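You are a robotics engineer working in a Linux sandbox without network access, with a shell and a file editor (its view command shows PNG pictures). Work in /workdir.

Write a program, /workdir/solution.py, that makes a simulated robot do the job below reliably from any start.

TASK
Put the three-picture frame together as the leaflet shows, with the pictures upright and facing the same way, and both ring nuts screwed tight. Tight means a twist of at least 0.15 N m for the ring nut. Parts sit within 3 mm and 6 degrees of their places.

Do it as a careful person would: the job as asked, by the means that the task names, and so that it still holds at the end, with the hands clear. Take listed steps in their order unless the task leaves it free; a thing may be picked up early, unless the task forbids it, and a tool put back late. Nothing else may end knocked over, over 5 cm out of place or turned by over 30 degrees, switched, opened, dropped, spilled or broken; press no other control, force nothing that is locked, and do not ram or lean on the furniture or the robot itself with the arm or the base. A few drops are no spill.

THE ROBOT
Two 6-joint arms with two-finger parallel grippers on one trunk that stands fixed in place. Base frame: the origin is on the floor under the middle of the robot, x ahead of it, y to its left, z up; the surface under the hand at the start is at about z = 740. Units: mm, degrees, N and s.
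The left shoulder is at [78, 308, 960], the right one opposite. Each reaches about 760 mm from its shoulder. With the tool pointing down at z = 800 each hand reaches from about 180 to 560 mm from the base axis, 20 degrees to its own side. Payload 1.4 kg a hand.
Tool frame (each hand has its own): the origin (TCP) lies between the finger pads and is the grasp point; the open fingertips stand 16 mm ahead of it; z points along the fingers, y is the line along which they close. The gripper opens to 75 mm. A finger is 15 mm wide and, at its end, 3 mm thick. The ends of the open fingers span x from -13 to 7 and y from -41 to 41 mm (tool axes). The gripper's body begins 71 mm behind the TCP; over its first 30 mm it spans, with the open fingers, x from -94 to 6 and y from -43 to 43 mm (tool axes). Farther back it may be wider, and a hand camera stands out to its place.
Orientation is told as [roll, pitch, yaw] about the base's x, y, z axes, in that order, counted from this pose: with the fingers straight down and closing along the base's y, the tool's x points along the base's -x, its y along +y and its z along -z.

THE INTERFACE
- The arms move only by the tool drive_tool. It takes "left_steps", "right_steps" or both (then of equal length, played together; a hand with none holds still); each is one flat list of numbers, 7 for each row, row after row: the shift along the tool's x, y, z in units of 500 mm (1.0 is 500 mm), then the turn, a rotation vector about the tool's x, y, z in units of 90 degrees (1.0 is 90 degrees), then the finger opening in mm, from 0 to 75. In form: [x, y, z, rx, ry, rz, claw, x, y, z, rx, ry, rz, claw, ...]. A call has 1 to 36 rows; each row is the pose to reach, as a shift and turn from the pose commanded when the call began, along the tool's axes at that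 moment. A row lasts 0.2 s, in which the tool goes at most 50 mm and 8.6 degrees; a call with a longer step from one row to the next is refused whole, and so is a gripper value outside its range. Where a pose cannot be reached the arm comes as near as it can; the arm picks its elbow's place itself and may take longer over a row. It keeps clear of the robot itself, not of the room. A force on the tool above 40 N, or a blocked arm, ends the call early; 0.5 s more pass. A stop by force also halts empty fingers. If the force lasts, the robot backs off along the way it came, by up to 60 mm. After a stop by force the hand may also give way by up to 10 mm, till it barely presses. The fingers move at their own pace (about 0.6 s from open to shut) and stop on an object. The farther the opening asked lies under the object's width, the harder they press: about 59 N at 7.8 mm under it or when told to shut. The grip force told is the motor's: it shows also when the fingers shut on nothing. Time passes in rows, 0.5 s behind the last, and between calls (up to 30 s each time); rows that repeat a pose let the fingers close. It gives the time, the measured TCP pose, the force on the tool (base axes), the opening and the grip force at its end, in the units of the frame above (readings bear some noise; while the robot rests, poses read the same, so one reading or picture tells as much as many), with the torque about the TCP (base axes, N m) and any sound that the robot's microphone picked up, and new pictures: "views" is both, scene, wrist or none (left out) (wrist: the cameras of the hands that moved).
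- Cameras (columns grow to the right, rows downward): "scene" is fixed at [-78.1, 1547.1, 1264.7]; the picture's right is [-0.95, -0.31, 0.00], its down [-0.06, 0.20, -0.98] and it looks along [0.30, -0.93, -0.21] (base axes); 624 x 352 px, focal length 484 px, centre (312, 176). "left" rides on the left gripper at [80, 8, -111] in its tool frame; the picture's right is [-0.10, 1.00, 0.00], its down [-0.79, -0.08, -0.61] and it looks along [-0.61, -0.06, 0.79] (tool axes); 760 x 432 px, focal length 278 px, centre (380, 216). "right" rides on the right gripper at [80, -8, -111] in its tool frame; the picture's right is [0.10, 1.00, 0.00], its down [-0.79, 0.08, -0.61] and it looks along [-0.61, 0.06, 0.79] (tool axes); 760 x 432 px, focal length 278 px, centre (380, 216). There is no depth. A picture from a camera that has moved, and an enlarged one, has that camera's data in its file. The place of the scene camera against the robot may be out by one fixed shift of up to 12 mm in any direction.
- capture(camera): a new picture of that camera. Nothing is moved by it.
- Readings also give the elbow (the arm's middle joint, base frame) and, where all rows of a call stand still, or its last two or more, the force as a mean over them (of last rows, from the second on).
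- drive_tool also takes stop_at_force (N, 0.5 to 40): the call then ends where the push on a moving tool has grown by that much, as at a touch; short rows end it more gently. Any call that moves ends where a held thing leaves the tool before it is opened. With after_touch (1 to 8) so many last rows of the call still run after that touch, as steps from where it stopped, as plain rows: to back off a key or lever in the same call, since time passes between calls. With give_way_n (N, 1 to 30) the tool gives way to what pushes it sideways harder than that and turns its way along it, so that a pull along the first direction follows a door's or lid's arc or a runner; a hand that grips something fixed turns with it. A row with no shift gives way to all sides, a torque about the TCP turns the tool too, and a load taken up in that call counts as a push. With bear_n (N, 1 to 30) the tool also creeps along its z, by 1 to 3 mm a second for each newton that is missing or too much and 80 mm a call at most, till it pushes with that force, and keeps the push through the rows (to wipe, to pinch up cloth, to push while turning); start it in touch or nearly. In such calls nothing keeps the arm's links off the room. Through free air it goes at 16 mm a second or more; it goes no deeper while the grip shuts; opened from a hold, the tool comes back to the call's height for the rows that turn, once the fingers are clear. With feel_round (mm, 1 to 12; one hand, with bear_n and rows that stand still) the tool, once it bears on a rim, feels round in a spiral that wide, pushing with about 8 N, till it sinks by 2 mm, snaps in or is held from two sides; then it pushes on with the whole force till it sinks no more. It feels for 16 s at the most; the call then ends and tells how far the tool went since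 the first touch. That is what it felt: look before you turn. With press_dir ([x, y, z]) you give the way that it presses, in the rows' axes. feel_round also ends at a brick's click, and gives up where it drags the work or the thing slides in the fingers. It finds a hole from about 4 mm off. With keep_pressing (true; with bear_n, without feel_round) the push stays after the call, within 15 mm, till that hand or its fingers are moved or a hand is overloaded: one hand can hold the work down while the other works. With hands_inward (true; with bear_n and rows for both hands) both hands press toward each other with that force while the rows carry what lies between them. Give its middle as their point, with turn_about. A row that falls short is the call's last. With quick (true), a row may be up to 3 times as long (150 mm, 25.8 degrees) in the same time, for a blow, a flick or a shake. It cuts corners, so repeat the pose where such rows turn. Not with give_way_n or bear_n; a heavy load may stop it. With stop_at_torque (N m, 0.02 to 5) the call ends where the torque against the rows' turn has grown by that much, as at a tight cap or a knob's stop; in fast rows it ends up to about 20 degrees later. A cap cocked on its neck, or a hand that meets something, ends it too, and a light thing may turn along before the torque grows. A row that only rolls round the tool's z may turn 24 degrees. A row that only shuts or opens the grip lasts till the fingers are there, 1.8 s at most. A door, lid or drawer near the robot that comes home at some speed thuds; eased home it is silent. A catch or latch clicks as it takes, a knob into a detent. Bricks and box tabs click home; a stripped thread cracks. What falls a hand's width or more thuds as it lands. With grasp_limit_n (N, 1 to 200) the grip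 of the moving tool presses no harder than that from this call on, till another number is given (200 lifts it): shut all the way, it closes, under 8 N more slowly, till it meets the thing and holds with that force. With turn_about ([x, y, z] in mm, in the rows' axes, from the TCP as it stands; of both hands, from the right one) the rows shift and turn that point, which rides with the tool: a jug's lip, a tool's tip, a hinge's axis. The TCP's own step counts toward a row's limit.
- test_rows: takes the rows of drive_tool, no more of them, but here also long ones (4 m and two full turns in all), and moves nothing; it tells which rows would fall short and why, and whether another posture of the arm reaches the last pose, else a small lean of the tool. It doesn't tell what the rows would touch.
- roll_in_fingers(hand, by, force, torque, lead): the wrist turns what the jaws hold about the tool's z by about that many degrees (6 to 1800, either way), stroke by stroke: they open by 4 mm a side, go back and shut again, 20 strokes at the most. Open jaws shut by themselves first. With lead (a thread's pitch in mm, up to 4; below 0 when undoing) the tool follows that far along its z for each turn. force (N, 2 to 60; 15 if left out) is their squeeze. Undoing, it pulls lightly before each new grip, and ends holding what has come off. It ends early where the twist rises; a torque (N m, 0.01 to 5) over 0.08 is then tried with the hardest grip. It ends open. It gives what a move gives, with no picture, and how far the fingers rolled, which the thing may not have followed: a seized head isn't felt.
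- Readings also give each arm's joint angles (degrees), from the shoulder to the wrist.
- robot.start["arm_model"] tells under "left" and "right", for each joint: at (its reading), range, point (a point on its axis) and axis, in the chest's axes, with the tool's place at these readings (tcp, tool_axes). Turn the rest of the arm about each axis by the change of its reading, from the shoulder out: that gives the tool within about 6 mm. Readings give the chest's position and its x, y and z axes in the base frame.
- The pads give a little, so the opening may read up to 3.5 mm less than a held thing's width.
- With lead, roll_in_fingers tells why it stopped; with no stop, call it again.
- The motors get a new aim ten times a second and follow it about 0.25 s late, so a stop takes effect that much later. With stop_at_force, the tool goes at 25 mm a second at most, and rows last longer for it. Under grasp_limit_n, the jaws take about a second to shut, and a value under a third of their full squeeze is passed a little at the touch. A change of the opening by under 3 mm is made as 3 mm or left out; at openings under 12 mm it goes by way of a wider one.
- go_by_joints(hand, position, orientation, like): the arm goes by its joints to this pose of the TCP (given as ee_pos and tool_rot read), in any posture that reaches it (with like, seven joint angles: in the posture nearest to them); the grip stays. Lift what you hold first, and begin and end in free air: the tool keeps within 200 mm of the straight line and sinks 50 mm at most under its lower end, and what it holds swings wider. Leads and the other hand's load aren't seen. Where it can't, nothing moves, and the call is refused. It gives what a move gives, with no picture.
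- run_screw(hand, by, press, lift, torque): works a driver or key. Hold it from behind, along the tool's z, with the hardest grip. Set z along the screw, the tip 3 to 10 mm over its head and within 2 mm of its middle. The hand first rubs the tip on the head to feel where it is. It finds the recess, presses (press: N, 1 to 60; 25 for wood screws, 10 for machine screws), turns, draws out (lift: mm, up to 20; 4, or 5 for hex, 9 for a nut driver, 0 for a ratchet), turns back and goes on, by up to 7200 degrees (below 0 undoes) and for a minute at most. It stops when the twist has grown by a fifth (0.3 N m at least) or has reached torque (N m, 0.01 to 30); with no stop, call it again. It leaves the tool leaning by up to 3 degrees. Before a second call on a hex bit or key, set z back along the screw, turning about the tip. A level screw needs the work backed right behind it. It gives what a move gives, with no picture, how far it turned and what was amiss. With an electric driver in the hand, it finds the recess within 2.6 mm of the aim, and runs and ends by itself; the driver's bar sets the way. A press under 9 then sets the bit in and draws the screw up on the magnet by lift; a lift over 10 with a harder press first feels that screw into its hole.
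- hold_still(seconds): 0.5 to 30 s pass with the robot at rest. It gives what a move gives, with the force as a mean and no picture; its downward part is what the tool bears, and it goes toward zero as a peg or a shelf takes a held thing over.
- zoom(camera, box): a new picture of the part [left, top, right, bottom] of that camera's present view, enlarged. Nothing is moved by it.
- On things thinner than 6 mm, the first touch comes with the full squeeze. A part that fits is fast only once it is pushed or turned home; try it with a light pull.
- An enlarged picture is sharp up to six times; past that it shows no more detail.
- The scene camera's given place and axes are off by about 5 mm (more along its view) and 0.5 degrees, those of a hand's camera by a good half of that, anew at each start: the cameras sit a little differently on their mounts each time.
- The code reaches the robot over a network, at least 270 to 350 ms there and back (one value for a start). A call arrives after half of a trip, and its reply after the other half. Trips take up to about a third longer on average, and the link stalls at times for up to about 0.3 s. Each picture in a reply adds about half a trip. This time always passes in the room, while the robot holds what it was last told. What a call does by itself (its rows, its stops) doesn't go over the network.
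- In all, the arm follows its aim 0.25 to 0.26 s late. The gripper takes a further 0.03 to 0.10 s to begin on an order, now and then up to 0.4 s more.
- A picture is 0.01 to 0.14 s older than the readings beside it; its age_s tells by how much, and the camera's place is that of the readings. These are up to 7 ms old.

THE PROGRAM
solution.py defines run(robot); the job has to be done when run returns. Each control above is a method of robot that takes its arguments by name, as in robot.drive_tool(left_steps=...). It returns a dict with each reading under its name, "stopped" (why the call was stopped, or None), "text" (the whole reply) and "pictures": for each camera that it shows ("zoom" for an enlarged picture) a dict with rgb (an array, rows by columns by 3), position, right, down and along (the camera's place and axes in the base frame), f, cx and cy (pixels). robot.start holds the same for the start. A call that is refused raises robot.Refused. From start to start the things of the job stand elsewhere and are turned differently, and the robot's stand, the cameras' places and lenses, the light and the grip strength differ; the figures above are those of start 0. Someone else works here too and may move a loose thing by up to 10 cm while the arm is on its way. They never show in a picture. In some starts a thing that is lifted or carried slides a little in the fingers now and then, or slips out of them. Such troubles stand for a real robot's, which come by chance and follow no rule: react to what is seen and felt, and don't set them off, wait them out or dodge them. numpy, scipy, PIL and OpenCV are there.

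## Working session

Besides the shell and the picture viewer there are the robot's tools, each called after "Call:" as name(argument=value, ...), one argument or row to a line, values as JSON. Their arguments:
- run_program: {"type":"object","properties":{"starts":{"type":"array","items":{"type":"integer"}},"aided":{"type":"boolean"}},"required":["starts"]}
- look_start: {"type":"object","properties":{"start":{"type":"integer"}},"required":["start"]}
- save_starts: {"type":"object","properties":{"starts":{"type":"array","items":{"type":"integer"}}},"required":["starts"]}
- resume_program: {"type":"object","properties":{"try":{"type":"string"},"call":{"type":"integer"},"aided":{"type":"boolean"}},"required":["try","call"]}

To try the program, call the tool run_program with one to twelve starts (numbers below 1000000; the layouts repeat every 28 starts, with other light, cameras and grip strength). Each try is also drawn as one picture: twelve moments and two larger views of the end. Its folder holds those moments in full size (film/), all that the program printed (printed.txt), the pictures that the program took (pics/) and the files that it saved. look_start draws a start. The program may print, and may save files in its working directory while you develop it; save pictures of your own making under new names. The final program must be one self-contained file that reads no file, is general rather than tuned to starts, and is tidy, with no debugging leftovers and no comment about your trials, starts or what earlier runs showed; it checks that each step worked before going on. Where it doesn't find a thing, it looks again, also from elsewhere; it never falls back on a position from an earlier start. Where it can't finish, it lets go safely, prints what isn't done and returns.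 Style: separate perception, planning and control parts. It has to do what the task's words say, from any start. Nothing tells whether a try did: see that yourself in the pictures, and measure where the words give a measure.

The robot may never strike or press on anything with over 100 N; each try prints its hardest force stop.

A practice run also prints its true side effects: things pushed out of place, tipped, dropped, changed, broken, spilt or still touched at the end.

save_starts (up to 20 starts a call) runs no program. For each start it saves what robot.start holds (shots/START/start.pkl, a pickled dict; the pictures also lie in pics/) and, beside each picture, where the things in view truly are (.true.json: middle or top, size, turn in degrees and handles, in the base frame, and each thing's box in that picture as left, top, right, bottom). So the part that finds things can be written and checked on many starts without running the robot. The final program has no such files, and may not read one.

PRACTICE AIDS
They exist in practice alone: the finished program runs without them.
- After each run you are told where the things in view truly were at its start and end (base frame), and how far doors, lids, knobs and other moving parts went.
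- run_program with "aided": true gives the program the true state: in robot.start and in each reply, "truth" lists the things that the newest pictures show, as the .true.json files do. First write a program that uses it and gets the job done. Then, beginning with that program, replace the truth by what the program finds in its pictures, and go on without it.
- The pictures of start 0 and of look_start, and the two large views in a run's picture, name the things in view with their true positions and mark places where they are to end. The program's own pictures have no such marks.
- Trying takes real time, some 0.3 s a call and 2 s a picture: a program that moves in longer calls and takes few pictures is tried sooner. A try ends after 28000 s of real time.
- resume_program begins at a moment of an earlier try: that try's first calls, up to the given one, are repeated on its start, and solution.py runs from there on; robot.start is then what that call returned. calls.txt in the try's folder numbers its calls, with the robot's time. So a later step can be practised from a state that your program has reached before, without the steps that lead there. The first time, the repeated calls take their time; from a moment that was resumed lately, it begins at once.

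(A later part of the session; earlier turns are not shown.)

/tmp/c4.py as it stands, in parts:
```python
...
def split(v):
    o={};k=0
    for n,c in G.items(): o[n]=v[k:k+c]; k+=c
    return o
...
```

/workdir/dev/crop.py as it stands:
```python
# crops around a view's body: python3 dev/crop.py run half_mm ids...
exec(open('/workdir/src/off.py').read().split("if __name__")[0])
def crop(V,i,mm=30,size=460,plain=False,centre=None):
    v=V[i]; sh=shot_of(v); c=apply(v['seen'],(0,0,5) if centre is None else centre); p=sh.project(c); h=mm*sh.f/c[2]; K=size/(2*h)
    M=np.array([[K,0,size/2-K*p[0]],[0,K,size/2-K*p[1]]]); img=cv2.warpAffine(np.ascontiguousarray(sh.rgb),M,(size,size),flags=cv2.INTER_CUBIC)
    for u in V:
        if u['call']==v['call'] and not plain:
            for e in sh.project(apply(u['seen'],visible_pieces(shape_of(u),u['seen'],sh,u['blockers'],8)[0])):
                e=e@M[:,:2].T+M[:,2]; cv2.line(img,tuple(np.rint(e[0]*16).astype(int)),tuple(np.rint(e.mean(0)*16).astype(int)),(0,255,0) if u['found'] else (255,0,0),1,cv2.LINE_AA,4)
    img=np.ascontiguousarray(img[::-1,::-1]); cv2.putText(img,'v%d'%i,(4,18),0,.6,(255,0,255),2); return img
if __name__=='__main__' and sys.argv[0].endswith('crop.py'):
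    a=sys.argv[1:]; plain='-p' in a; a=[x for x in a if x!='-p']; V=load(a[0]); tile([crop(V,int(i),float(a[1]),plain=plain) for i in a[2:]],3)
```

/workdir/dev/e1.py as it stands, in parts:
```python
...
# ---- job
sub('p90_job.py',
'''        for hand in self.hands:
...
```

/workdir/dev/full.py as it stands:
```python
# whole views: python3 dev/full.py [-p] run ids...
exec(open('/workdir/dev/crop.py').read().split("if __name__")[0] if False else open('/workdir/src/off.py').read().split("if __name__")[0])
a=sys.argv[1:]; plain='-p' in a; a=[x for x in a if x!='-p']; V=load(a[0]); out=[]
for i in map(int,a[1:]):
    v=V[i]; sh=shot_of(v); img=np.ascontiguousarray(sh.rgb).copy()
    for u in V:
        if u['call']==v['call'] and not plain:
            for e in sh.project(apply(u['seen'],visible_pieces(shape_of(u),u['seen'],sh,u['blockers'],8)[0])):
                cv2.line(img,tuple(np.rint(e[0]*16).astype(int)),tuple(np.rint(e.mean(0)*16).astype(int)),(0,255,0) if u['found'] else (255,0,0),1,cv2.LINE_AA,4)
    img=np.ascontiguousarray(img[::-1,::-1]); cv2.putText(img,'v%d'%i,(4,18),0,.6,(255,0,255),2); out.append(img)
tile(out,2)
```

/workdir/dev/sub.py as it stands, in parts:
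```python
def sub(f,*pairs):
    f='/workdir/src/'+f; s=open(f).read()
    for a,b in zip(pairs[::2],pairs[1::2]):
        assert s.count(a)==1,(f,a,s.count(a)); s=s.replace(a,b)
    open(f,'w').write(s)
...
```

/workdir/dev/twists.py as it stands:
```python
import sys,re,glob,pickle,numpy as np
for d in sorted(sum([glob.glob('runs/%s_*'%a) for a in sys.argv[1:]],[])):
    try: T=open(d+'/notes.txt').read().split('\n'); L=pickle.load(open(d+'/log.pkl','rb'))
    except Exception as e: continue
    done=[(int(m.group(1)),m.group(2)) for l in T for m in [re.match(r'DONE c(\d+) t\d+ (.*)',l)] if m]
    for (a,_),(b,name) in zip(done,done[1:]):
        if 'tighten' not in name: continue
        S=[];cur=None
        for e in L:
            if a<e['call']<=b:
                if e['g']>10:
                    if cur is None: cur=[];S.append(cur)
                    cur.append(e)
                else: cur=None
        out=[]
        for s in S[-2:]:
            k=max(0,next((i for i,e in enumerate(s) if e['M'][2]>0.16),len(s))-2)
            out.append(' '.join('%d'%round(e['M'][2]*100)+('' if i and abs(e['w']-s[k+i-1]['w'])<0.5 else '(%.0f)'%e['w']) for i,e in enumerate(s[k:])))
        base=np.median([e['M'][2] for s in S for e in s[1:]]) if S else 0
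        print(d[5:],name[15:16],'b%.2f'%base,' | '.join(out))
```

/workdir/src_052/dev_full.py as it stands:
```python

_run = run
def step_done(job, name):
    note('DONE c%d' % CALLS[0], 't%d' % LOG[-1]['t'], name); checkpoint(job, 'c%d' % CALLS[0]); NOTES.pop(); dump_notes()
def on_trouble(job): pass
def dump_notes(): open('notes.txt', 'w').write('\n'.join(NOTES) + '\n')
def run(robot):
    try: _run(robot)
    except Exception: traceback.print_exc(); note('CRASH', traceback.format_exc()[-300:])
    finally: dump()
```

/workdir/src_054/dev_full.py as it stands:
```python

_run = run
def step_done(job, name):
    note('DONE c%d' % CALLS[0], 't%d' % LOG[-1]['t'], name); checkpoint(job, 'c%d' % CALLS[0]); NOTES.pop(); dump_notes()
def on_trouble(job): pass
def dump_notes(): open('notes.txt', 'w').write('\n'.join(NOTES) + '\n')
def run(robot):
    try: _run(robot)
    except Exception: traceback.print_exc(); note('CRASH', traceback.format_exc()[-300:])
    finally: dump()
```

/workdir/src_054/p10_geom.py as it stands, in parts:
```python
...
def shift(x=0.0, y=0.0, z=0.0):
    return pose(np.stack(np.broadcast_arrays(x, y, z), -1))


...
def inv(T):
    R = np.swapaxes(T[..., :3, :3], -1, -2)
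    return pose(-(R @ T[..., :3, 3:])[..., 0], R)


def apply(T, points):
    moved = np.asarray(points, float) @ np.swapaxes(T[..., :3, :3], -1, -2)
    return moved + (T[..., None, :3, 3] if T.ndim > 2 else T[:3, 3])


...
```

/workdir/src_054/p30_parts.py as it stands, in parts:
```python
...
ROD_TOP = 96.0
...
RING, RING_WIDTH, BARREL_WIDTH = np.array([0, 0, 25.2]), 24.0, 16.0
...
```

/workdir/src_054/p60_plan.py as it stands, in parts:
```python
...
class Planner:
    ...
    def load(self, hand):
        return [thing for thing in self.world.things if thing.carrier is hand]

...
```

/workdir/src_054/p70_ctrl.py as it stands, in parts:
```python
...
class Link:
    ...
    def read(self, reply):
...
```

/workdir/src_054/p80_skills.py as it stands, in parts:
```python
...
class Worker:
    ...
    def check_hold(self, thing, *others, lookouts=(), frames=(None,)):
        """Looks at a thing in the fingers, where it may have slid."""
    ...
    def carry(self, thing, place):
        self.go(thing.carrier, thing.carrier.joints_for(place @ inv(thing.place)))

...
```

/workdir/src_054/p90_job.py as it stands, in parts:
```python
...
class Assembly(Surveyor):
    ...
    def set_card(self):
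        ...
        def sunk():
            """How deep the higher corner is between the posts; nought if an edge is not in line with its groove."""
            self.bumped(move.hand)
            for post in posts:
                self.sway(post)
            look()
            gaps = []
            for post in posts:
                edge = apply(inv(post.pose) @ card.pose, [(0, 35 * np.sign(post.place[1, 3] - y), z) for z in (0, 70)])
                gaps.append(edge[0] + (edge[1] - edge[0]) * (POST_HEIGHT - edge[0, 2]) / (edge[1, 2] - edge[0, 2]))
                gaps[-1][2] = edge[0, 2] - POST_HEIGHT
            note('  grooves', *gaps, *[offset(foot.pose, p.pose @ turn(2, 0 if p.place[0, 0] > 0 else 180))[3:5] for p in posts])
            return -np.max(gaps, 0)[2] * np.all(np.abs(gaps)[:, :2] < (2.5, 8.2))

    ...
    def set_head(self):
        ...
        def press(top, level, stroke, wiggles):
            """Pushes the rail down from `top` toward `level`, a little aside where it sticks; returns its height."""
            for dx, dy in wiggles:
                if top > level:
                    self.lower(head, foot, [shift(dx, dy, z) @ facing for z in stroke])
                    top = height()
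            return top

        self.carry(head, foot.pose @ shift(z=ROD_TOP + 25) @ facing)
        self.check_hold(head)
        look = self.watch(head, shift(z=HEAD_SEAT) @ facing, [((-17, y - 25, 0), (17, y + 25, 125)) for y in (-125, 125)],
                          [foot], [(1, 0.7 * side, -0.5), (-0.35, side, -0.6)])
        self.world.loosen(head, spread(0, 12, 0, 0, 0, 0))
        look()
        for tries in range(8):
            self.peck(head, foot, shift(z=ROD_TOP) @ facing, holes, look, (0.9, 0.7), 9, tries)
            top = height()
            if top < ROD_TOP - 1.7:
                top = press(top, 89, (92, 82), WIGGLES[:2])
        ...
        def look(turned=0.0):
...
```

```bash
cd /workdir && cat > dev/slips.py <<'E'
import sys,re,glob,pickle,numpy as np,collections
C=collections.Counter()
for d in sorted(sum([glob.glob('runs/%s_*'%a) for a in sys.argv[1:]],[])):
    try: T=open(d+'/notes.txt').read().split('\n'); L=pickle.load(open(d+'/log.pkl','rb'))
    except Exception as e: continue
    cur=None
    for l in T:
        m=re.match(r'move (ring nut|post|picture|head rail) (\S+) (\w+) lean (\d+) (\S+) .* (True|False)',l)
        if m: mv=(m.group(1),float(m.group(5))>20 if m.group(1)=='ring nut' else '',m.group(6)); ml=l
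        if l.startswith('take') and 'width' in l: cur=mv; C[cur,'n']+=1; tl=l
        if l.startswith(('put down','SETTLED','DONE')): cur=None
        if l.startswith('STOP') and 'left the tool' in l and cur:
            C[cur,'slip']+=1; c=int(l.split()[1]); s=tl.split()[-10 if 0 else 0]
            side='left' if ' left miss' in tl else 'right'
            print(d[5:],ml[5:45],tl[tl.index('miss'):],l[5:32],[(e['call'],e['w'],round(e['g']),round(e['t'])) for e in L if c-6<=e['call']<=c+1 and e['side']==side]); cur=None
for k in sorted(C,key=str): print(k,C[k])
E
python3 dev/slips.py 039 04 046 047 048 050 052 054 | cut -c1-330
```

```text
039_start33 ring nut 0.29 left lean 73 24.00 [465.71 miss [-0.31 0.25 0.43 0.10 -0.13 0.04] width 23.00 404 stopped in row 23 (left [(398, 42.6, 0, 670), (400, 42.6, 0, 672), (401, 23.0, 51, 673), (402, 23.0, 51, 675)]
039_start35 ring nut 0.30 right lean 73 24.00 [521.5 miss [-1.82 -0.39 -2.00 -0.02 -0.08 -0.16] width 22.90 704 stopped in row 4 (right [(702, 3.8, 52, 1270)]
046_start85 ring nut 1.69 left lean 90 16.00 [375.33 miss [-0.08 2.78 -2.60 -0.49 -0.08 0.01] width 11.10 623 stopped in row 1 (left  [(617, 26.0, 0, 1204), (619, 26.0, 0, 1207), (621, 26.0, 0, 1209), (622, 11.1, 55, 1210)]
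047_start89 ring nut 0.32 right lean 73 24.00 [465.4 miss [-0.82 0.26 -0.04 0.04 0.14 0.23] width 22.90 565 stopped in row 7 (right [(559, 41.0, 0, 1127), (561, 41.0, 0, 1129), (562, 22.9, 50, 1131), (563, 22.9, 51, 1133)]
048_start93 head rail 0.20 right lean 15 34.00 [417. miss [1.26 0.02 -0.97 -0.15 0.11 -0.43] width 33.60 363 stopped in row 4 (right [(357, 56.0, 0, 650), (359, 56.0, 0, 652), (361, 56.0, 0, 654), (362, 33.6, 51, 656)]
048_start93 head rail 0.48 right lean 10 34.00 [417. miss [1.60 1.17 -0.21 -0.08 0.42 0.10] width 33.60 397 stopped in row 5 (right [(391, 56.0, 0, 716), (393, 56.0, 0, 718), (394, 33.6, 51, 720), (395, 33.6, 50, 722)]
050_start122 ring nut 0.30 left lean 73 24.00 [471.96 miss [-0.79 -0.64 0.52 0.24 -0.02 -0.24] width 22.80 495 stopped in row 8 (left  [(489, 42.2, 0, 868), (491, 42.2, 0, 870), (492, 22.8, 59, 872), (493, 22.8, 59, 873)]
050_start123 ring nut 1.03 left lean 90 16.00 [387.99 miss [-0.88 1.25 -0.29 -0.05 -0.44 -0.00] width 14.30 743 stopped in row 4 (left  [(737, 25.8, 0, 1315), (739, 25.8, 0, 1317), (741, 25.8, 0, 1320), (742, 14.3, 53, 1321)]
054_start140 ring nut 1.26 left lean 75 16.00 [464.79 miss [1.48 0.34 0.51 0.28 -0.02 0.06] width 14.50 446 stopped in row 5 (left  [(440, 26.0, 0, 824), (442, 26.0, 0, 827), (443, 14.5, 59, 828), (444, 14.5, 59, 830)]
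054_start144 ring nut 0.37 right lean 73 24.00 [512.0 miss [-0.16 -0.91 -0.68 0.32 -0.12 -0.08] width 22.80 527 stopped in row 22 (righ [(521, 42.4, 0, 870), (523, 42.4, 0, 872), (524, 22.8, 60, 873), (525, 22.8, 60, 875)]
054_start145 ring nut 0.29 left lean 73 24.00 [467.85 miss [-0.63 -0.29 0.64 -0.24 0.31 0.36] width 22.30 767 stopped in row 18 (left [(762, 42.3, 0, 1155), (763, 22.3, 51, 1157), (764, 22.3, 51, 1158), (766, 22.0, 51, 1167)]
054_start145 ring nut 0.35 left lean 73 24.00 [469.65 miss [-0.93 1.49 0.08 -0.24 0.12 0.00] width 22.90 834 stopped in row 4 (left  [(828, 42.6, 0, 1288), (830, 42.6, 0, 1290), (832, 42.6, 0, 1292), (833, 22.9, 51, 1294)]
054_start151 ring nut 0.27 right lean 73 24.00 [504.9 miss [-1.02 0.06 -0.53 -0.15 0.55 -0.36] width 22.20 656 stopped in row 29 (righ [(650, 42.1, 0, 1166), (652, 42.1, 0, 1168), (653, 22.2, 53, 1170), (654, 22.2, 53, 1171)]
(('head rail', '', 'False'), 'n') 3
(('head rail', '', 'True'), 'n') 76
(('head rail', '', 'True'), 'slip') 2
(('picture', '', 'True'), 'n') 198
(('post', '', 'False'), 'n') 176
(('post', '', 'True'), 'n') 264
(('ring nut', False, 'False'), 'n') 191
(('ring nut', False, 'False'), 'slip') 3
(('ring nut', False, 'True'), 'n') 9
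(('ring nut', True, 'False'), 'n') 9
(('ring nut', True, 'True'), 'n') 125
(('ring nut', True, 'True'), 'slip') 8
```

```bash
cd /workdir && python3 dev/full.py runs/054_start146 471 472 620 577
```

```text
(no output)
```

View /workdir/view/a.png

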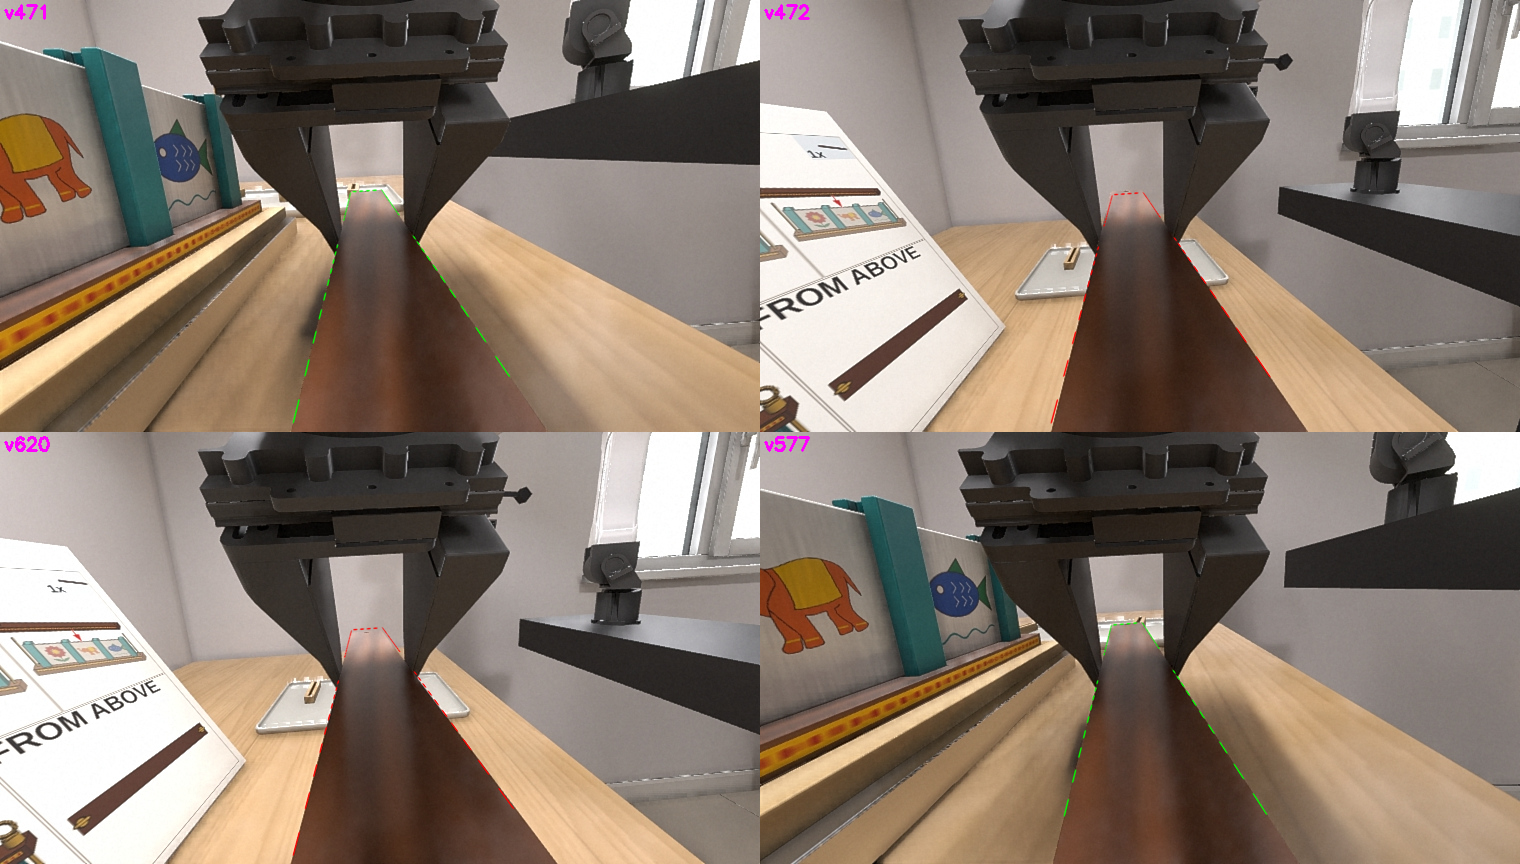

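```bash
cd /workdir && sed -n 1,40p src/off.py && cat src/dev_base.py && grep -n 'def gripper_b' -A22 src/p10_geom.py
```

```text
import sys,pickle,glob
exec(''.join(open(f).read() for f in sorted(glob.glob('/workdir/src/p[0-9]*.py'))))
np.set_printoptions(precision=2,suppress=True,linewidth=200)
def load(d):
    V=pickle.load(open(d+'/views.pkl','rb'))
    for i,v in enumerate(V): v['i']=i; v['run']=d
    return V
def shot_of(v): return Shot(dict(rgb=cv2.imdecode(v['jpg'],1)[...,::-1],f=v['f'],cx=v['cx'],cy=v['cy']))
def shape_of(v):
    if v['name']=='fingers': return finger_shape(v['opening'])
    return next(k for k in globals().values() if isinstance(k,Kind) and k.name==v['name']).shape
def draw(shot,shape,seen,bl,img=None,col=(0,255,0)):
    if img is None: img=np.ascontiguousarray(shot.rgb).copy()
    for e in shot.project(apply(seen,visible_pieces(shape,seen,shot,bl,8)[0])):
        cv2.line(img,tuple(np.rint(e[0]*16).astype(int)),tuple(np.rint(e.mean(0)*16).astype(int)),col,1,cv2.LINE_AA,4)
    return img
def tile(ims,cols,name='view/a.png',scale=1):
    h=max(i.shape[0] for i in ims); w=max(i.shape[1] for i in ims)
    m=np.zeros((h*((len(ims)+cols-1)//cols),w*cols,3),np.uint8)
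    for k,i in enumerate(ims): m[k//cols*h:k//cols*h+i.shape[0],k%cols*w:k%cols*w+i.shape[1]]=i
    cv2.imwrite(name,cv2.resize(m,None,fx=scale,fy=scale,interpolation=cv2.INTER_AREA)[...,::-1])
def picture(V,i,expected=False,plain=False):
    v=V[i]; sh=shot_of(v); img=np.ascontiguousarray(sh.rgb).copy()
    for u in V:
        if u['call']==v['call'] and not plain:
            if expected: draw(sh,shape_of(u),u['expected'],u['blockers'],img,(255,0,255))
            draw(sh,shape_of(u),u['seen'],u['blockers'],img,(0,255,0) if u['found'] else (255,0,0))
    img=np.ascontiguousarray(img[::-1,::-1]); cv2.putText(img,'v%d'%i,(4,18),0,.6,(255,0,255),2); return img
def bundle(make,G,free,views,rounds=3,give=1.0,tight=0.3):
    G=dict(G); nf=len(free)
    for it in range(rounds):
        H=np.zeros((nf,nf)); b=np.zeros(nf); tot=[]; sup=[]
        for v in views:
            sh=make(G,v); shs=[make({**G,k:G[k]+1e-3},v) for k in free]
            shot=v.setdefault('shot',None) or shot_of(v); v['shot']=shot; S=v.get('spread',np.eye(6)*25)
            f=refine(sh,v['seen'],shot,v['blockers'],S,v.get('prior',v['seen']),(give,0.5)); v['seen']=seen=f.seen; sup.append(f.support); v['support']=f.support
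            pc,ti=visible_pieces(sh,seen,shot,v['blockers'])
            if len(pc)<8: continue
            ends=shot.project(apply(seen,pc)); n=outward(ends); per=shot.f/apply(seen,pc.mean(1))[:,2]
            wh,st=edge_candidates(shot,ends,ti,int(np.clip(2*np.median(per),3,30))); noise=np.hypot(.35,.08*per)
import pickle, traceback, time
np.set_printoptions(precision=2, suppress=True, linewidth=200)
VIEWS = []; NOTES = []
def note(*a):
    NOTES.append(' '.join(str(x) for x in a))
_fit = Eye.fit
def fit_logged(self, shot, body, shape=None, *a, **k):
    seen, _, doubt = self.world.expect(body, self.hand); bl = self.world.blockers(self.hand, body); t0 = time.process_time()
    f = _fit(self, shot, body, shape, *a, **k)
    name = 'fingers' if isinstance(body, Hand) else body.kind.name
    if not hasattr(shot, 'jpg'): shot.jpg = cv2.imencode('.jpg', shot.rgb[..., ::-1], [1, 97, cv2.IMWRITE_JPEG_SAMPLING_FACTOR, cv2.IMWRITE_JPEG_SAMPLING_FACTOR_444])[1]
    VIEWS.append(dict(jpg=shot.jpg, f=shot.f, cx=shot.centre[0] + .5, cy=shot.centre[1] + .5, name=name, side=self.hand.side, expected=seen, doubt=doubt, blockers=bl,
                      seen=f.seen, support=f.support, found=f.found, opening=self.hand.opening, camera=self.hand.camera, reading=self.hand.reading.copy(), call=CALLS[0]))
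    note('  v%d' % (len(VIEWS) - 1), self.hand.side[0], name, 'z%.1f' % (shot.f / 278), 'sup %.2f' % f.support, f.pieces, '' if f.found else 'LOST', offset(seen, f.seen), 'sd', np.sqrt(np.diag(doubt)).round(1), '%.1fs' % (time.process_time() - t0))
    return f
Eye.fit = fit_logged
CALLS = [0]; TRUTH = {}
_call = Link.call
def call_logged(self, control, **k):
    CALLS[0] += 1
    r = _call(self, control, **k)
    if r.get('truth'): TRUTH['last'] = r['truth']
    if r.get('stopped'): note('STOP', CALLS[0], r['stopped'][:110])
    for key in r:
        if not key.startswith(('left_', 'right_', 'chest', 'time', 'text', 'head pan', 'truth', 'pictures', 'stopped')) and 'allow' not in key and key != 'taken' and control != 'zoom': note('KEY', CALLS[0], key, str(r[key])[:150])
    return r
Link.call = call_logged
def dump():
    pickle.dump(VIEWS, open('views.pkl', 'wb')); open('notes.txt', 'w').write('\n'.join(NOTES) + '\n')
def truths(robot):
    T = {}
    for t in robot.start['truth']: T.setdefault(t['name'], []).append(t)
    return T
def true_pose(t, kind, sign=1):
    return pose(t['centre']) @ turn(2, t['yaw'] + 90) @ turn(1, sign * t['tilt']) @ pose(-kind.middle)
207:def gripper_boxes(opening):
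208-    """Boxes in the tool frame that enclose the hand, apart from its camera."""
209-    boxes = [((-94, -max(43, opening / 2 + 25), -101), (7, max(43, opening / 2 + 25), -50)), ((-82, -38, -200), (-6, 38, -101))]
210-    levels = (16, 12, 8, 4, 0, -6, -12, -20, -28, -36, -50)
211-    for front, back in zip(levels, levels[1:]):
212-        far, thickness = finger_section(back)
213-        boxes += [((far, opening / 2, back), (7, opening / 2 + thickness, front)),
214-                  ((far, -opening / 2 - thickness, back), (7, -opening / 2, front))]
215-    return np.array(boxes, float)
216-
217-
218-@lru_cache(maxsize=32)
219:def gripper_balls(opening):
220-    """Balls (x, y, z, radius) in the tool frame that stand for the whole hand in clearance checks."""
221-    balls = []
222-    for z in (16, 12, 8, 4, 0, -5, -10, -16, -22, -28, -34, -39, -44, -50):
223-        far, thickness = finger_section(z)
224-        across = (far, 7) if z < 16 else (far, -2.5, 2.5, 7)
225-        balls += [(x, s * y, z, 0) for x in across for y in (opening / 2, opening / 2 + thickness) for s in (-1, 1)]
226-    balls += [(x, y, z, 8) for x in np.linspace(-88, 0, 7) for y in np.linspace(-37, 37, 6) for z in (-60, -90)]
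227-    balls += [(x, 0, -122, r) for x, r in ((88, 22), (60, 16), (35, 16), (10, 16))]
228-    balls += [(-44, 0, -120, 36), (-44, 0, -166, 48), (-44, 0, -215, 48)]
229-    return np.array(balls, float)
230-
231-
```

```bash
cd /workdir && grep -n 'def finger_section' -A6 src/p10_geom.py; cat > dev/ringpos.py <<'E'
exec(open('/workdir/src/off.py').read().split("if __name__")[0])
import re
rows=[]
for d in sorted(sum([glob.glob('runs/%s_*'%a) for a in sys.argv[1:]],[])):
    try: T=open(d+'/notes.txt').read().split('\n'); V=load(d)
    except Exception as e: continue
    tool={v['side']:v['seen'] for v in V if v['name']=='fingers'}
    for i,l in enumerate(T):
        if l.startswith('move ring nut'): mv=l
        if l.startswith('take ring nut') and 'width' in l and ' 24.00 ' in mv and mv.endswith('True') and 'lean 73' in mv:
            side='left' if ' left miss' in l else 'right'; ids=[]; slip=False
            for m in T[i+1:]:
                if m.startswith(('SETTLED','TROUBLE','put down','  PECK')): break
                if m.startswith('STOP') and 'left the' in m: slip=True; break
                k=re.match(r'  v(\d+) %s ring nut'%side[0],m)
                if k and 'LOST' not in m: ids.append(int(k.group(1)))
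            if not ids: print(d,'nothing',slip); continue
            o=[]
            for k in (ids[0],ids[-1]):
                P=inv(tool[side])@V[k]['seen']; c=apply(P,RING); ny=P[:3,1]*np.sign(P[1,1])
                o+=[c[0],c[2],np.degrees(np.arcsin(ny@P[:3,1]*0+P[1,0])),np.degrees(np.arcsin(P[1,2])),V[k]['opening']]
            rows.append((d[5:],slip,ids[0],np.array(o)))
for r in sorted(rows,key=lambda r:(r[1],r[3][1])):
    if r[1] or '-v' in sys.argv: print(r[0],r[1],r[2],r[3].round(1))
A=np.array([r[3] for r in rows if not r[1]]); print(len(A)); print(np.percentile(A,[0,10,50,90,100],axis=0).round(1))
E
python3 dev/ringpos.py 039 046 047 048 050 052 054
```

```text
202:def finger_section(z):
203-    """A finger's far end along the tool's x, and its thickness, at this height along the tool's z."""
204-    return np.interp(z, (-56, -44, -28, -8, 16), (-94, -94, -52, -30, -7)), np.interp(z, (-56, -20, -8, 16), (25, 10, 6.5, 3))
205-
206-
207-def gripper_boxes(opening):
208-    """Boxes in the tool frame that enclose the hand, apart from its camera."""
runs/039_start36 nothing False
runs/050_start127 nothing False
runs/054_start145 nothing True
054_start145 True 1122 [ -2.   12.5 -12.6  -2.1  22.3  -2.   12.5 -12.6  -2.1  22.3]
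039_start33 True 397 [-2.6 13.1  0.2  0.9 23.  -2.6 13.1  0.2  0.9 23. ]
050_start122 True 513 [-2.1 13.3 -3.8 -4.  22.8 -2.1 13.3 -3.8 -4.  22.8]
047_start89 True 495 [-2.5 13.3 -1.2 -1.5 22.9 -2.5 13.3 -1.2 -1.5 22.9]
054_start151 True 682 [-2.1 13.5 13.2 -3.8 22.2 -2.1 13.5 13.2 -3.8 22.2]
054_start144 True 584 [-3.  13.6 -0.4 -1.5 22.8 -3.  13.6 -0.4 -1.5 22.8]
116
[[ -4.2  12.1 -85.1  -7.4   3.3  -4.4  11.9 -86.3  -7.7   3.3]
 [ -3.3  13.   -7.6  -3.6  22.4  -3.3  13.   -5.7  -3.7  22.4]
 [ -2.2  13.9  -0.   -0.7  22.8  -2.1  14.   -0.3  -0.8  22.8]
 [ -1.2  14.8   5.    2.5  22.9  -1.1  14.9   4.9   2.4  22.9]
 [  4.3  16.9  14.5   6.8  23.    5.   17.   14.9   6.9  23. ]]
```

```bash
cd /workdir && python3 - <<'E'
import sys; sys.path.insert(0,'dev')
from sub import *
sub('p90_job.py','''        self.carry(head, foot.pose @ shift(z=ROD_TOP + 25) @ facing)
        self.check_hold(head)
''','''        self.carry(head, foot.pose @ shift(z=ROD_TOP + 25) @ facing)
        self.look(hand, head)
''')
E
cat > dev/pecks.py <<'E'
import sys,re,glob,collections
H=collections.defaultdict(collections.Counter)
for d in sorted(sum([glob.glob('runs/%s_*'%a) for a in sys.argv[1:]],[])):
    n=0;mv=''
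    for l in open(d+'/notes.txt'):
        if l.startswith('move'): mv=l.strip()
        if 'PECK' in l: n+=1
        m=re.match(r'DONE c\d+ t\d+ (post|picture|the head|putting)?',l)
        if m:
            if m.group(1):
                H[m.group(1)][n]+=1
                if n>=4: print(d[5:],n,l[5:].strip(),'|',mv)
            n=0
for k in H: print(k,sorted(H[k].items()))
E
python3 dev/pecks.py 048 050 052 054;  W=170 ./nt 054_start145 | grep -B70 -A22 'does not go into the grooves' | grep -v 'aim\|^D v\|ORIENT'
```

```text
048_start117 4 c367 t597 picture 2 | move picture 0.33 right lean 40 70.00 [463.59 49.65 831.00] True
048_start94 4 c307 t513 picture 1 | move picture 1.58 right lean 30 70.00 [470.31 19.83 830.88] True
050_start118 4 c400 t684 picture 2 | move picture 0.53 right lean 60 70.00 [520.94 103.68 830.97] True
050_start122 4 c114 t191 post 1 | move post 0.38 left lean 40 17.90 [472.32 -22.46 766.94] True
050_start123 5 c468 t768 picture 3 | move picture 0.02 right lean 30 70.00 [503.33 -109.57 830.90] True
050_start127 5 c417 t727 picture 2 | move picture 1.29 right lean 40 70.00 [413.28 104.00 830.91] True
052_start131 13 c563 t964 picture 2 | move picture 2.82 right lean 40 5.00 [414.32 150.15 830.96] True
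052_start143 4 c528 t890 the head rail | move head rail 0.14 right lean 15 34.00 [414.15 -77.10 846.89] True
052_start152 5 c331 t516 post 4 | move post 0.16 left lean 45 17.90 [520.93 -12.55 766.81] True
054_start145 4 c320 t514 picture 1 | move picture 0.60 right lean 20 70.00 [463.99 -33.98 831.02] True
054_start145 11 c605 t911 picture 2 | move picture 0.33 right lean 40 70.00 [463.92 47.03 830.98] True
054_start146 4 c371 t575 picture 2 | move picture 0.55 right lean 60 70.00 [522.40 104.24 831.01] True
054_start154 4 c342 t559 picture 1 | move picture 1.45 right lean 30 70.00 [460.52 17.08 831.06] True
post [(1, 148), (2, 9), (3, 1), (4, 1), (5, 1)]
picture [(1, 84), (2, 20), (3, 6), (4, 6), (5, 2), (11, 1), (13, 1)]
the head [(1, 31), (2, 7), (3, 1), (4, 1)]
putting [(1, 78), (2, 1)]
  level [0.42 -0.02 -0.02] [0.05 0.01 -0.28 0.32 0.26 0.07]
  level [-0.54 0.37 -0.15] [0.03 -0.00 -0.11 0.14 0.10 0.01]
  PECK c423 [0.56 0.60 -0.56] [0.18 0.59 -1.86]
  grooves [-0.10 6.32 -0.19] [0.09 4.86 -1.75] [-0.26 0.18] [-0.32 0.14]
  mouth [0.22 41.03 76.00] [0.09 121.97 75.98]
  level [0.15 -0.05 -0.16] [0.01 0.02 -0.28 0.05 0.19 -0.02]
  PECK c445 [-0.98 -0.13 -0.53] [-0.75 -0.13 -0.20]
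  grooves [-1.51 5.31 -0.29] [0.85 5.37 -0.18] [-0.29 0.37] [-0.02 0.00]
  mouth [0.43 40.87 76.00] [0.01 121.70 75.99]
  level [-0.48 0.12 -0.18] [0.06 0.01 0.13 -0.13 0.05 -0.00]
  PECK c457 [-0.06 -0.10 -0.42] [0.06 -0.12 -1.86]
  grooves [-0.58 6.10 -0.16] [0.70 5.09 -1.52] [0.11 0.35] [0.07 0.22]
  mouth [0.42 40.38 76.00] [0.21 121.58 75.99]
  level [-0.66 0.76 -0.14] [0.06 0.01 -0.16 0.09 0.22 0.01]
  PECK c498 [-0.15 -1.01 -1.06] [-0.08 -1.02 -2.21]
  grooves [-0.66 5.08 -0.40] [-0.08 5.85 -1.41] [-0.13 0.64] [0.00 0.01]
  grooves [-0.50 5.01 -0.48] [-0.60 5.42 -1.59] [-0.47 0.83] [-0.00 0.06]
  mouth [0.91 40.75 75.99] [0.10 121.61 75.98]
  level [0.13 -0.04 -0.34] [0.05 0.12 -0.44 0.39 0.09 0.03]
  PECK c516 [0.09 -0.45 -1.61] [-0.15 -0.46 -2.80]
  grooves [-0.07 5.91 -1.23] [-0.05 5.19 -2.30] [0.01 0.11] [0.05 0.04]
  grooves [0.83 6.15 -2.03] [-0.56 5.12 -3.35] [0.13 -0.03] [0.05 0.05]
TROUBLE c524 the picture does not go into the grooves
  view [0.81 0.00 -0.59] [76.29 -261.10 -93.93] q [47.53 38.83 64.47 45.62 118.03 42.72]
  mouth [0.22 40.40 75.99] [0.07 121.55 76.00]
  level [-0.39 0.18 0.39] [0.02 0.16 -0.27 0.02 -0.00 0.23]
  PECK c556 [0.04 0.07 -1.65] [0.09 0.07 -2.54]
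  grooves [0.05 5.63 -2.61] [0.39 5.77 -3.64] [0.27 -0.27] [0.14 0.03]
  grooves [0.11 5.81 -4.16] [0.19 5.52 -5.49] [0.18 -0.22] [0.07 0.03]
  grooves [0.99 8.82 -14.95] [0.00 5.72 -14.89] [0.19 0.26] [-2.06 0.83]
  mouth [0.34 40.06 75.98] [1.13 124.68 75.98]
  level [0.73 -0.42 0.00] [0.01 0.10 -0.01 -0.05 -0.07 0.01]
```

```bash
cd /workdir && W=170 ./nt 054_start145 | awk '/DONE.*picture 1/{f=1} f{print} /DONE.*picture 2/{exit}' | grep -v 'aim\|^D v\|ORIENT\|level'; grep -h 'grooves' runs/0{48,50,52,54}_*/notes.txt | grep '^  grooves' | python3 -c "
import sys,re,numpy as np
R=np.array([[float(x) for x in re.findall(r'-?\d+\.\d+',l)] for l in sys.stdin])
deep=R[np.maximum(R[:,2],R[:,5])<-8]
print(len(deep)); m=np.maximum(abs(deep[:,1]),abs(deep[:,4])); print(np.sort(m)[-20:]); print(np.sort(np.maximum(abs(deep[:,0]),abs(deep[:,3])))[-10:])
print(deep[m>8.2])"
```

```text
DONE c320 t514 picture 1
move picture 0.33 right lean 40 70.00 [463.92 47.03 830.98] True
  near [1.08 1.01 2.01 -0.32 0.24 -0.02]
take picture right miss [0.32 -0.91 -0.57 0.10 -0.04 -0.48] width 69.00
  view [0.81 0.02 -0.58] [38.29 -277.51 -60.85] q [47.27 37.73 66.61 43.27 116.86 41.48]
  mouth [0.37 40.44 76.02] [-0.07 121.68 75.99]
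  PECK c345 [-0.69 -1.19 -2.99] [-0.79 -1.19 -3.33]
  grooves [0.43 5.11 -2.77] [1.20 6.79 -3.04] [0.60 -0.73] [0.13 -0.08]
  grooves [0.51 5.10 -3.90] [1.40 6.95 -4.25] [0.66 -0.82] [0.09 -0.07]
  grooves [4.36 4.90 -18.78] [-3.02 6.09 -18.66] [0.02 0.07] [0.21 1.11]
  mouth [0.22 40.71 76.02] [0.87 121.64 76.01]
  PECK c375 [0.01 -0.30 -5.42] [-0.42 -0.30 -6.53]
  grooves [1.83 5.62 -5.43] [0.02 5.07 -6.66] [-0.21 -0.71] [0.13 0.62]
  grooves [2.63 5.68 -18.80] [0.10 4.58 -17.91] [-0.45 -0.81] [0.15 0.86]
  mouth [-0.74 41.19 76.00] [0.71 121.60 75.99]
  PECK c392 [0.25 -0.35 -0.80] [0.22 -0.36 -1.70]
  grooves [-0.59 5.17 -0.48] [0.12 5.08 -1.72] [-0.41 0.20] [0.12 0.64]
  grooves [-0.93 5.29 -0.11] [0.80 5.35 -1.55] [-0.19 0.14] [0.11 0.63]
  mouth [0.06 40.86 75.99] [0.40 121.52 75.96]
  PECK c423 [0.56 0.60 -0.56] [0.18 0.59 -1.86]
  grooves [-0.10 6.32 -0.19] [0.09 4.86 -1.75] [-0.26 0.18] [-0.32 0.14]
  mouth [0.22 41.03 76.00] [0.09 121.97 75.98]
  PECK c445 [-0.98 -0.13 -0.53] [-0.75 -0.13 -0.20]
  grooves [-1.51 5.31 -0.29] [0.85 5.37 -0.18] [-0.29 0.37] [-0.02 0.00]
  mouth [0.43 40.87 76.00] [0.01 121.70 75.99]
  PECK c457 [-0.06 -0.10 -0.42] [0.06 -0.12 -1.86]
  grooves [-0.58 6.10 -0.16] [0.70 5.09 -1.52] [0.11 0.35] [0.07 0.22]
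  mouth [0.42 40.38 76.00] [0.21 121.58 75.99]
  PECK c498 [-0.15 -1.01 -1.06] [-0.08 -1.02 -2.21]
  grooves [-0.66 5.08 -0.40] [-0.08 5.85 -1.41] [-0.13 0.64] [0.00 0.01]
  grooves [-0.50 5.01 -0.48] [-0.60 5.42 -1.59] [-0.47 0.83] [-0.00 0.06]
  mouth [0.91 40.75 75.99] [0.10 121.61 75.98]
  PECK c516 [0.09 -0.45 -1.61] [-0.15 -0.46 -2.80]
  grooves [-0.07 5.91 -1.23] [-0.05 5.19 -2.30] [0.01 0.11] [0.05 0.04]
  grooves [0.83 6.15 -2.03] [-0.56 5.12 -3.35] [0.13 -0.03] [0.05 0.05]
TROUBLE c524 the picture does not go into the grooves
  view [0.81 0.00 -0.59] [76.29 -261.10 -93.93] q [47.53 38.83 64.47 45.62 118.03 42.72]
  mouth [0.22 40.40 75.99] [0.07 121.55 76.00]
  PECK c556 [0.04 0.07 -1.65] [0.09 0.07 -2.54]
  grooves [0.05 5.63 -2.61] [0.39 5.77 -3.64] [0.27 -0.27] [0.14 0.03]
  grooves [0.11 5.81 -4.16] [0.19 5.52 -5.49] [0.18 -0.22] [0.07 0.03]
  grooves [0.99 8.82 -14.95] [0.00 5.72 -14.89] [0.19 0.26] [-2.06 0.83]
  mouth [0.34 40.06 75.98] [1.13 124.68 75.98]
  PECK c575 [1.03 0.59 0.83] [1.03 0.59 0.30]
  grooves [0.93 8.02 1.36] [-1.20 4.13 1.02] [0.31 0.31] [-0.34 0.56]
  mouth [0.50 40.03 76.00] [0.63 121.95 75.99]
  PECK c597 [-0.53 -0.64 -4.31] [-0.51 -0.65 -5.55]
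  grooves [-0.04 5.64 -4.56] [-0.33 5.77 -5.79] [0.21 0.25] [0.07 0.06]
  grooves [0.46 7.63 -17.59] [-0.18 5.73 -17.09] [0.22 0.25] [-1.24 0.51]
card in [0.99 1.80 58.72 0.48 -0.14 -0.04]
SETTLED picture True [-0.02 0.00 -0.27 0.00 -0.03 -0.01] None
DONE c605 t911 picture 2
127
[7.   7.09 7.11 7.25 7.31 7.37 7.37 7.38 7.42 7.49 7.49 7.52 7.55 7.58
 7.63 7.71 7.82 8.82 9.1  9.42]
[1.66 1.74 1.89 1.89 2.04 2.47 2.63 2.7  3.26 4.36]
[[  0.36   9.1  -16.7    0.41  -5.69 -16.67   0.36   1.53  -2.06   1.25]
 [ -1.21  -9.42 -17.98  -0.26   6.35 -17.9    0.32   0.38  -2.73   0.76]
 [  0.99   8.82 -14.95   0.     5.72 -14.89   0.19   0.26  -2.06   0.83]]
```

```bash
cd /workdir && python3 - <<'E'
import sys; sys.path.insert(0,'dev')
from sub import *
sub('p90_job.py','np.all(np.abs(gaps)[:, :2] < (2.5, 8.2))','np.all(np.abs(gaps)[:, :2] < (5, 8.2))')
E
./mk.sh src/dev_truth.py src/dev_full.py && rm -rf src_055 && cp -r src src_055; python3 dev/twists.py 054 | cut -c1-150
```

```text
054_start140 l b0.10 15(15) 16 20 23 | -5(15) 24 37 42 45
054_start140 r b0.11 14(15) 15 | 14(15) 16 22 18 20 20 18 21 22 26 34 32 35 40 40 51
054_start142 l b0.09 8(15) 8 | 10(15) 16 23 25 38 42 45
054_start142 r b0.10 15(15) 13 19 16 19 14 17 16 19 21 20 | -2(15) 23 21 26 35 31 39 38 47
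054_start144 l b0.10 11(15) 13 20 | 3(15) 20 23 32 34 45
054_start144 r b0.11 13(15) 16 | -3(15) 14 17 17 15 15 18 22 21 26 23 29 27 31 30 32 41 42 46
054_start145 l b0.08 4(15) 11 | 9(15) 14 23 26 35 44 44(15) 49
054_start145 r b0.11 14(15) 12 19 17 16 16 17 | 12(15) 15 17 17 21 21 25 26 29 33 37 41 35(15) 20
054_start146 l b0.08 7(15) 6 | 15(15) 16(15) 35 43 50
054_start146 r b0.11 13(15) 13 17 19 19 18 | 0(15) 24 26 24 34 36
054_start148 l b0.08 9(15) 1 | 16(15) 16 21 34 33 52
054_start148 r b0.11 9(15) 13 | 15(15) 15 19 18 17 20 21 20 19 19 28 25 31 37 36 34
054_start150 l b0.07 9(15) 14 | 1(15) 20 25 35 41 47
054_start150 r b0.10 13(15) 16 18 19 | -1(15) 16 20 19 19 22 27 26 32 35 39 49
054_start151 l b0.09 6(15) 16 | 5(15) 22 29 34 43 48(15)
054_start151 r b0.11 11(15) 14 17 15 15 19 20 18 21 20 21 21 20 25 | 0(15) 25 32 32 37 36 37
054_start153 l b0.07 6(15) 10 | 8(15) 14 17 24 31 42 48
054_start153 r b0.11 14(15) 14 | -6(15) 16 18 14 23 16 15 19(15) 17 20 22 30 26 38 35 38 47
054_start154 l b0.07 7(15) 5 | 9(15) 7 42 43 47
054_start154 r b0.10 9(15) 8 | 12(15) 11 24 8 20 23 30 31 32 47
```

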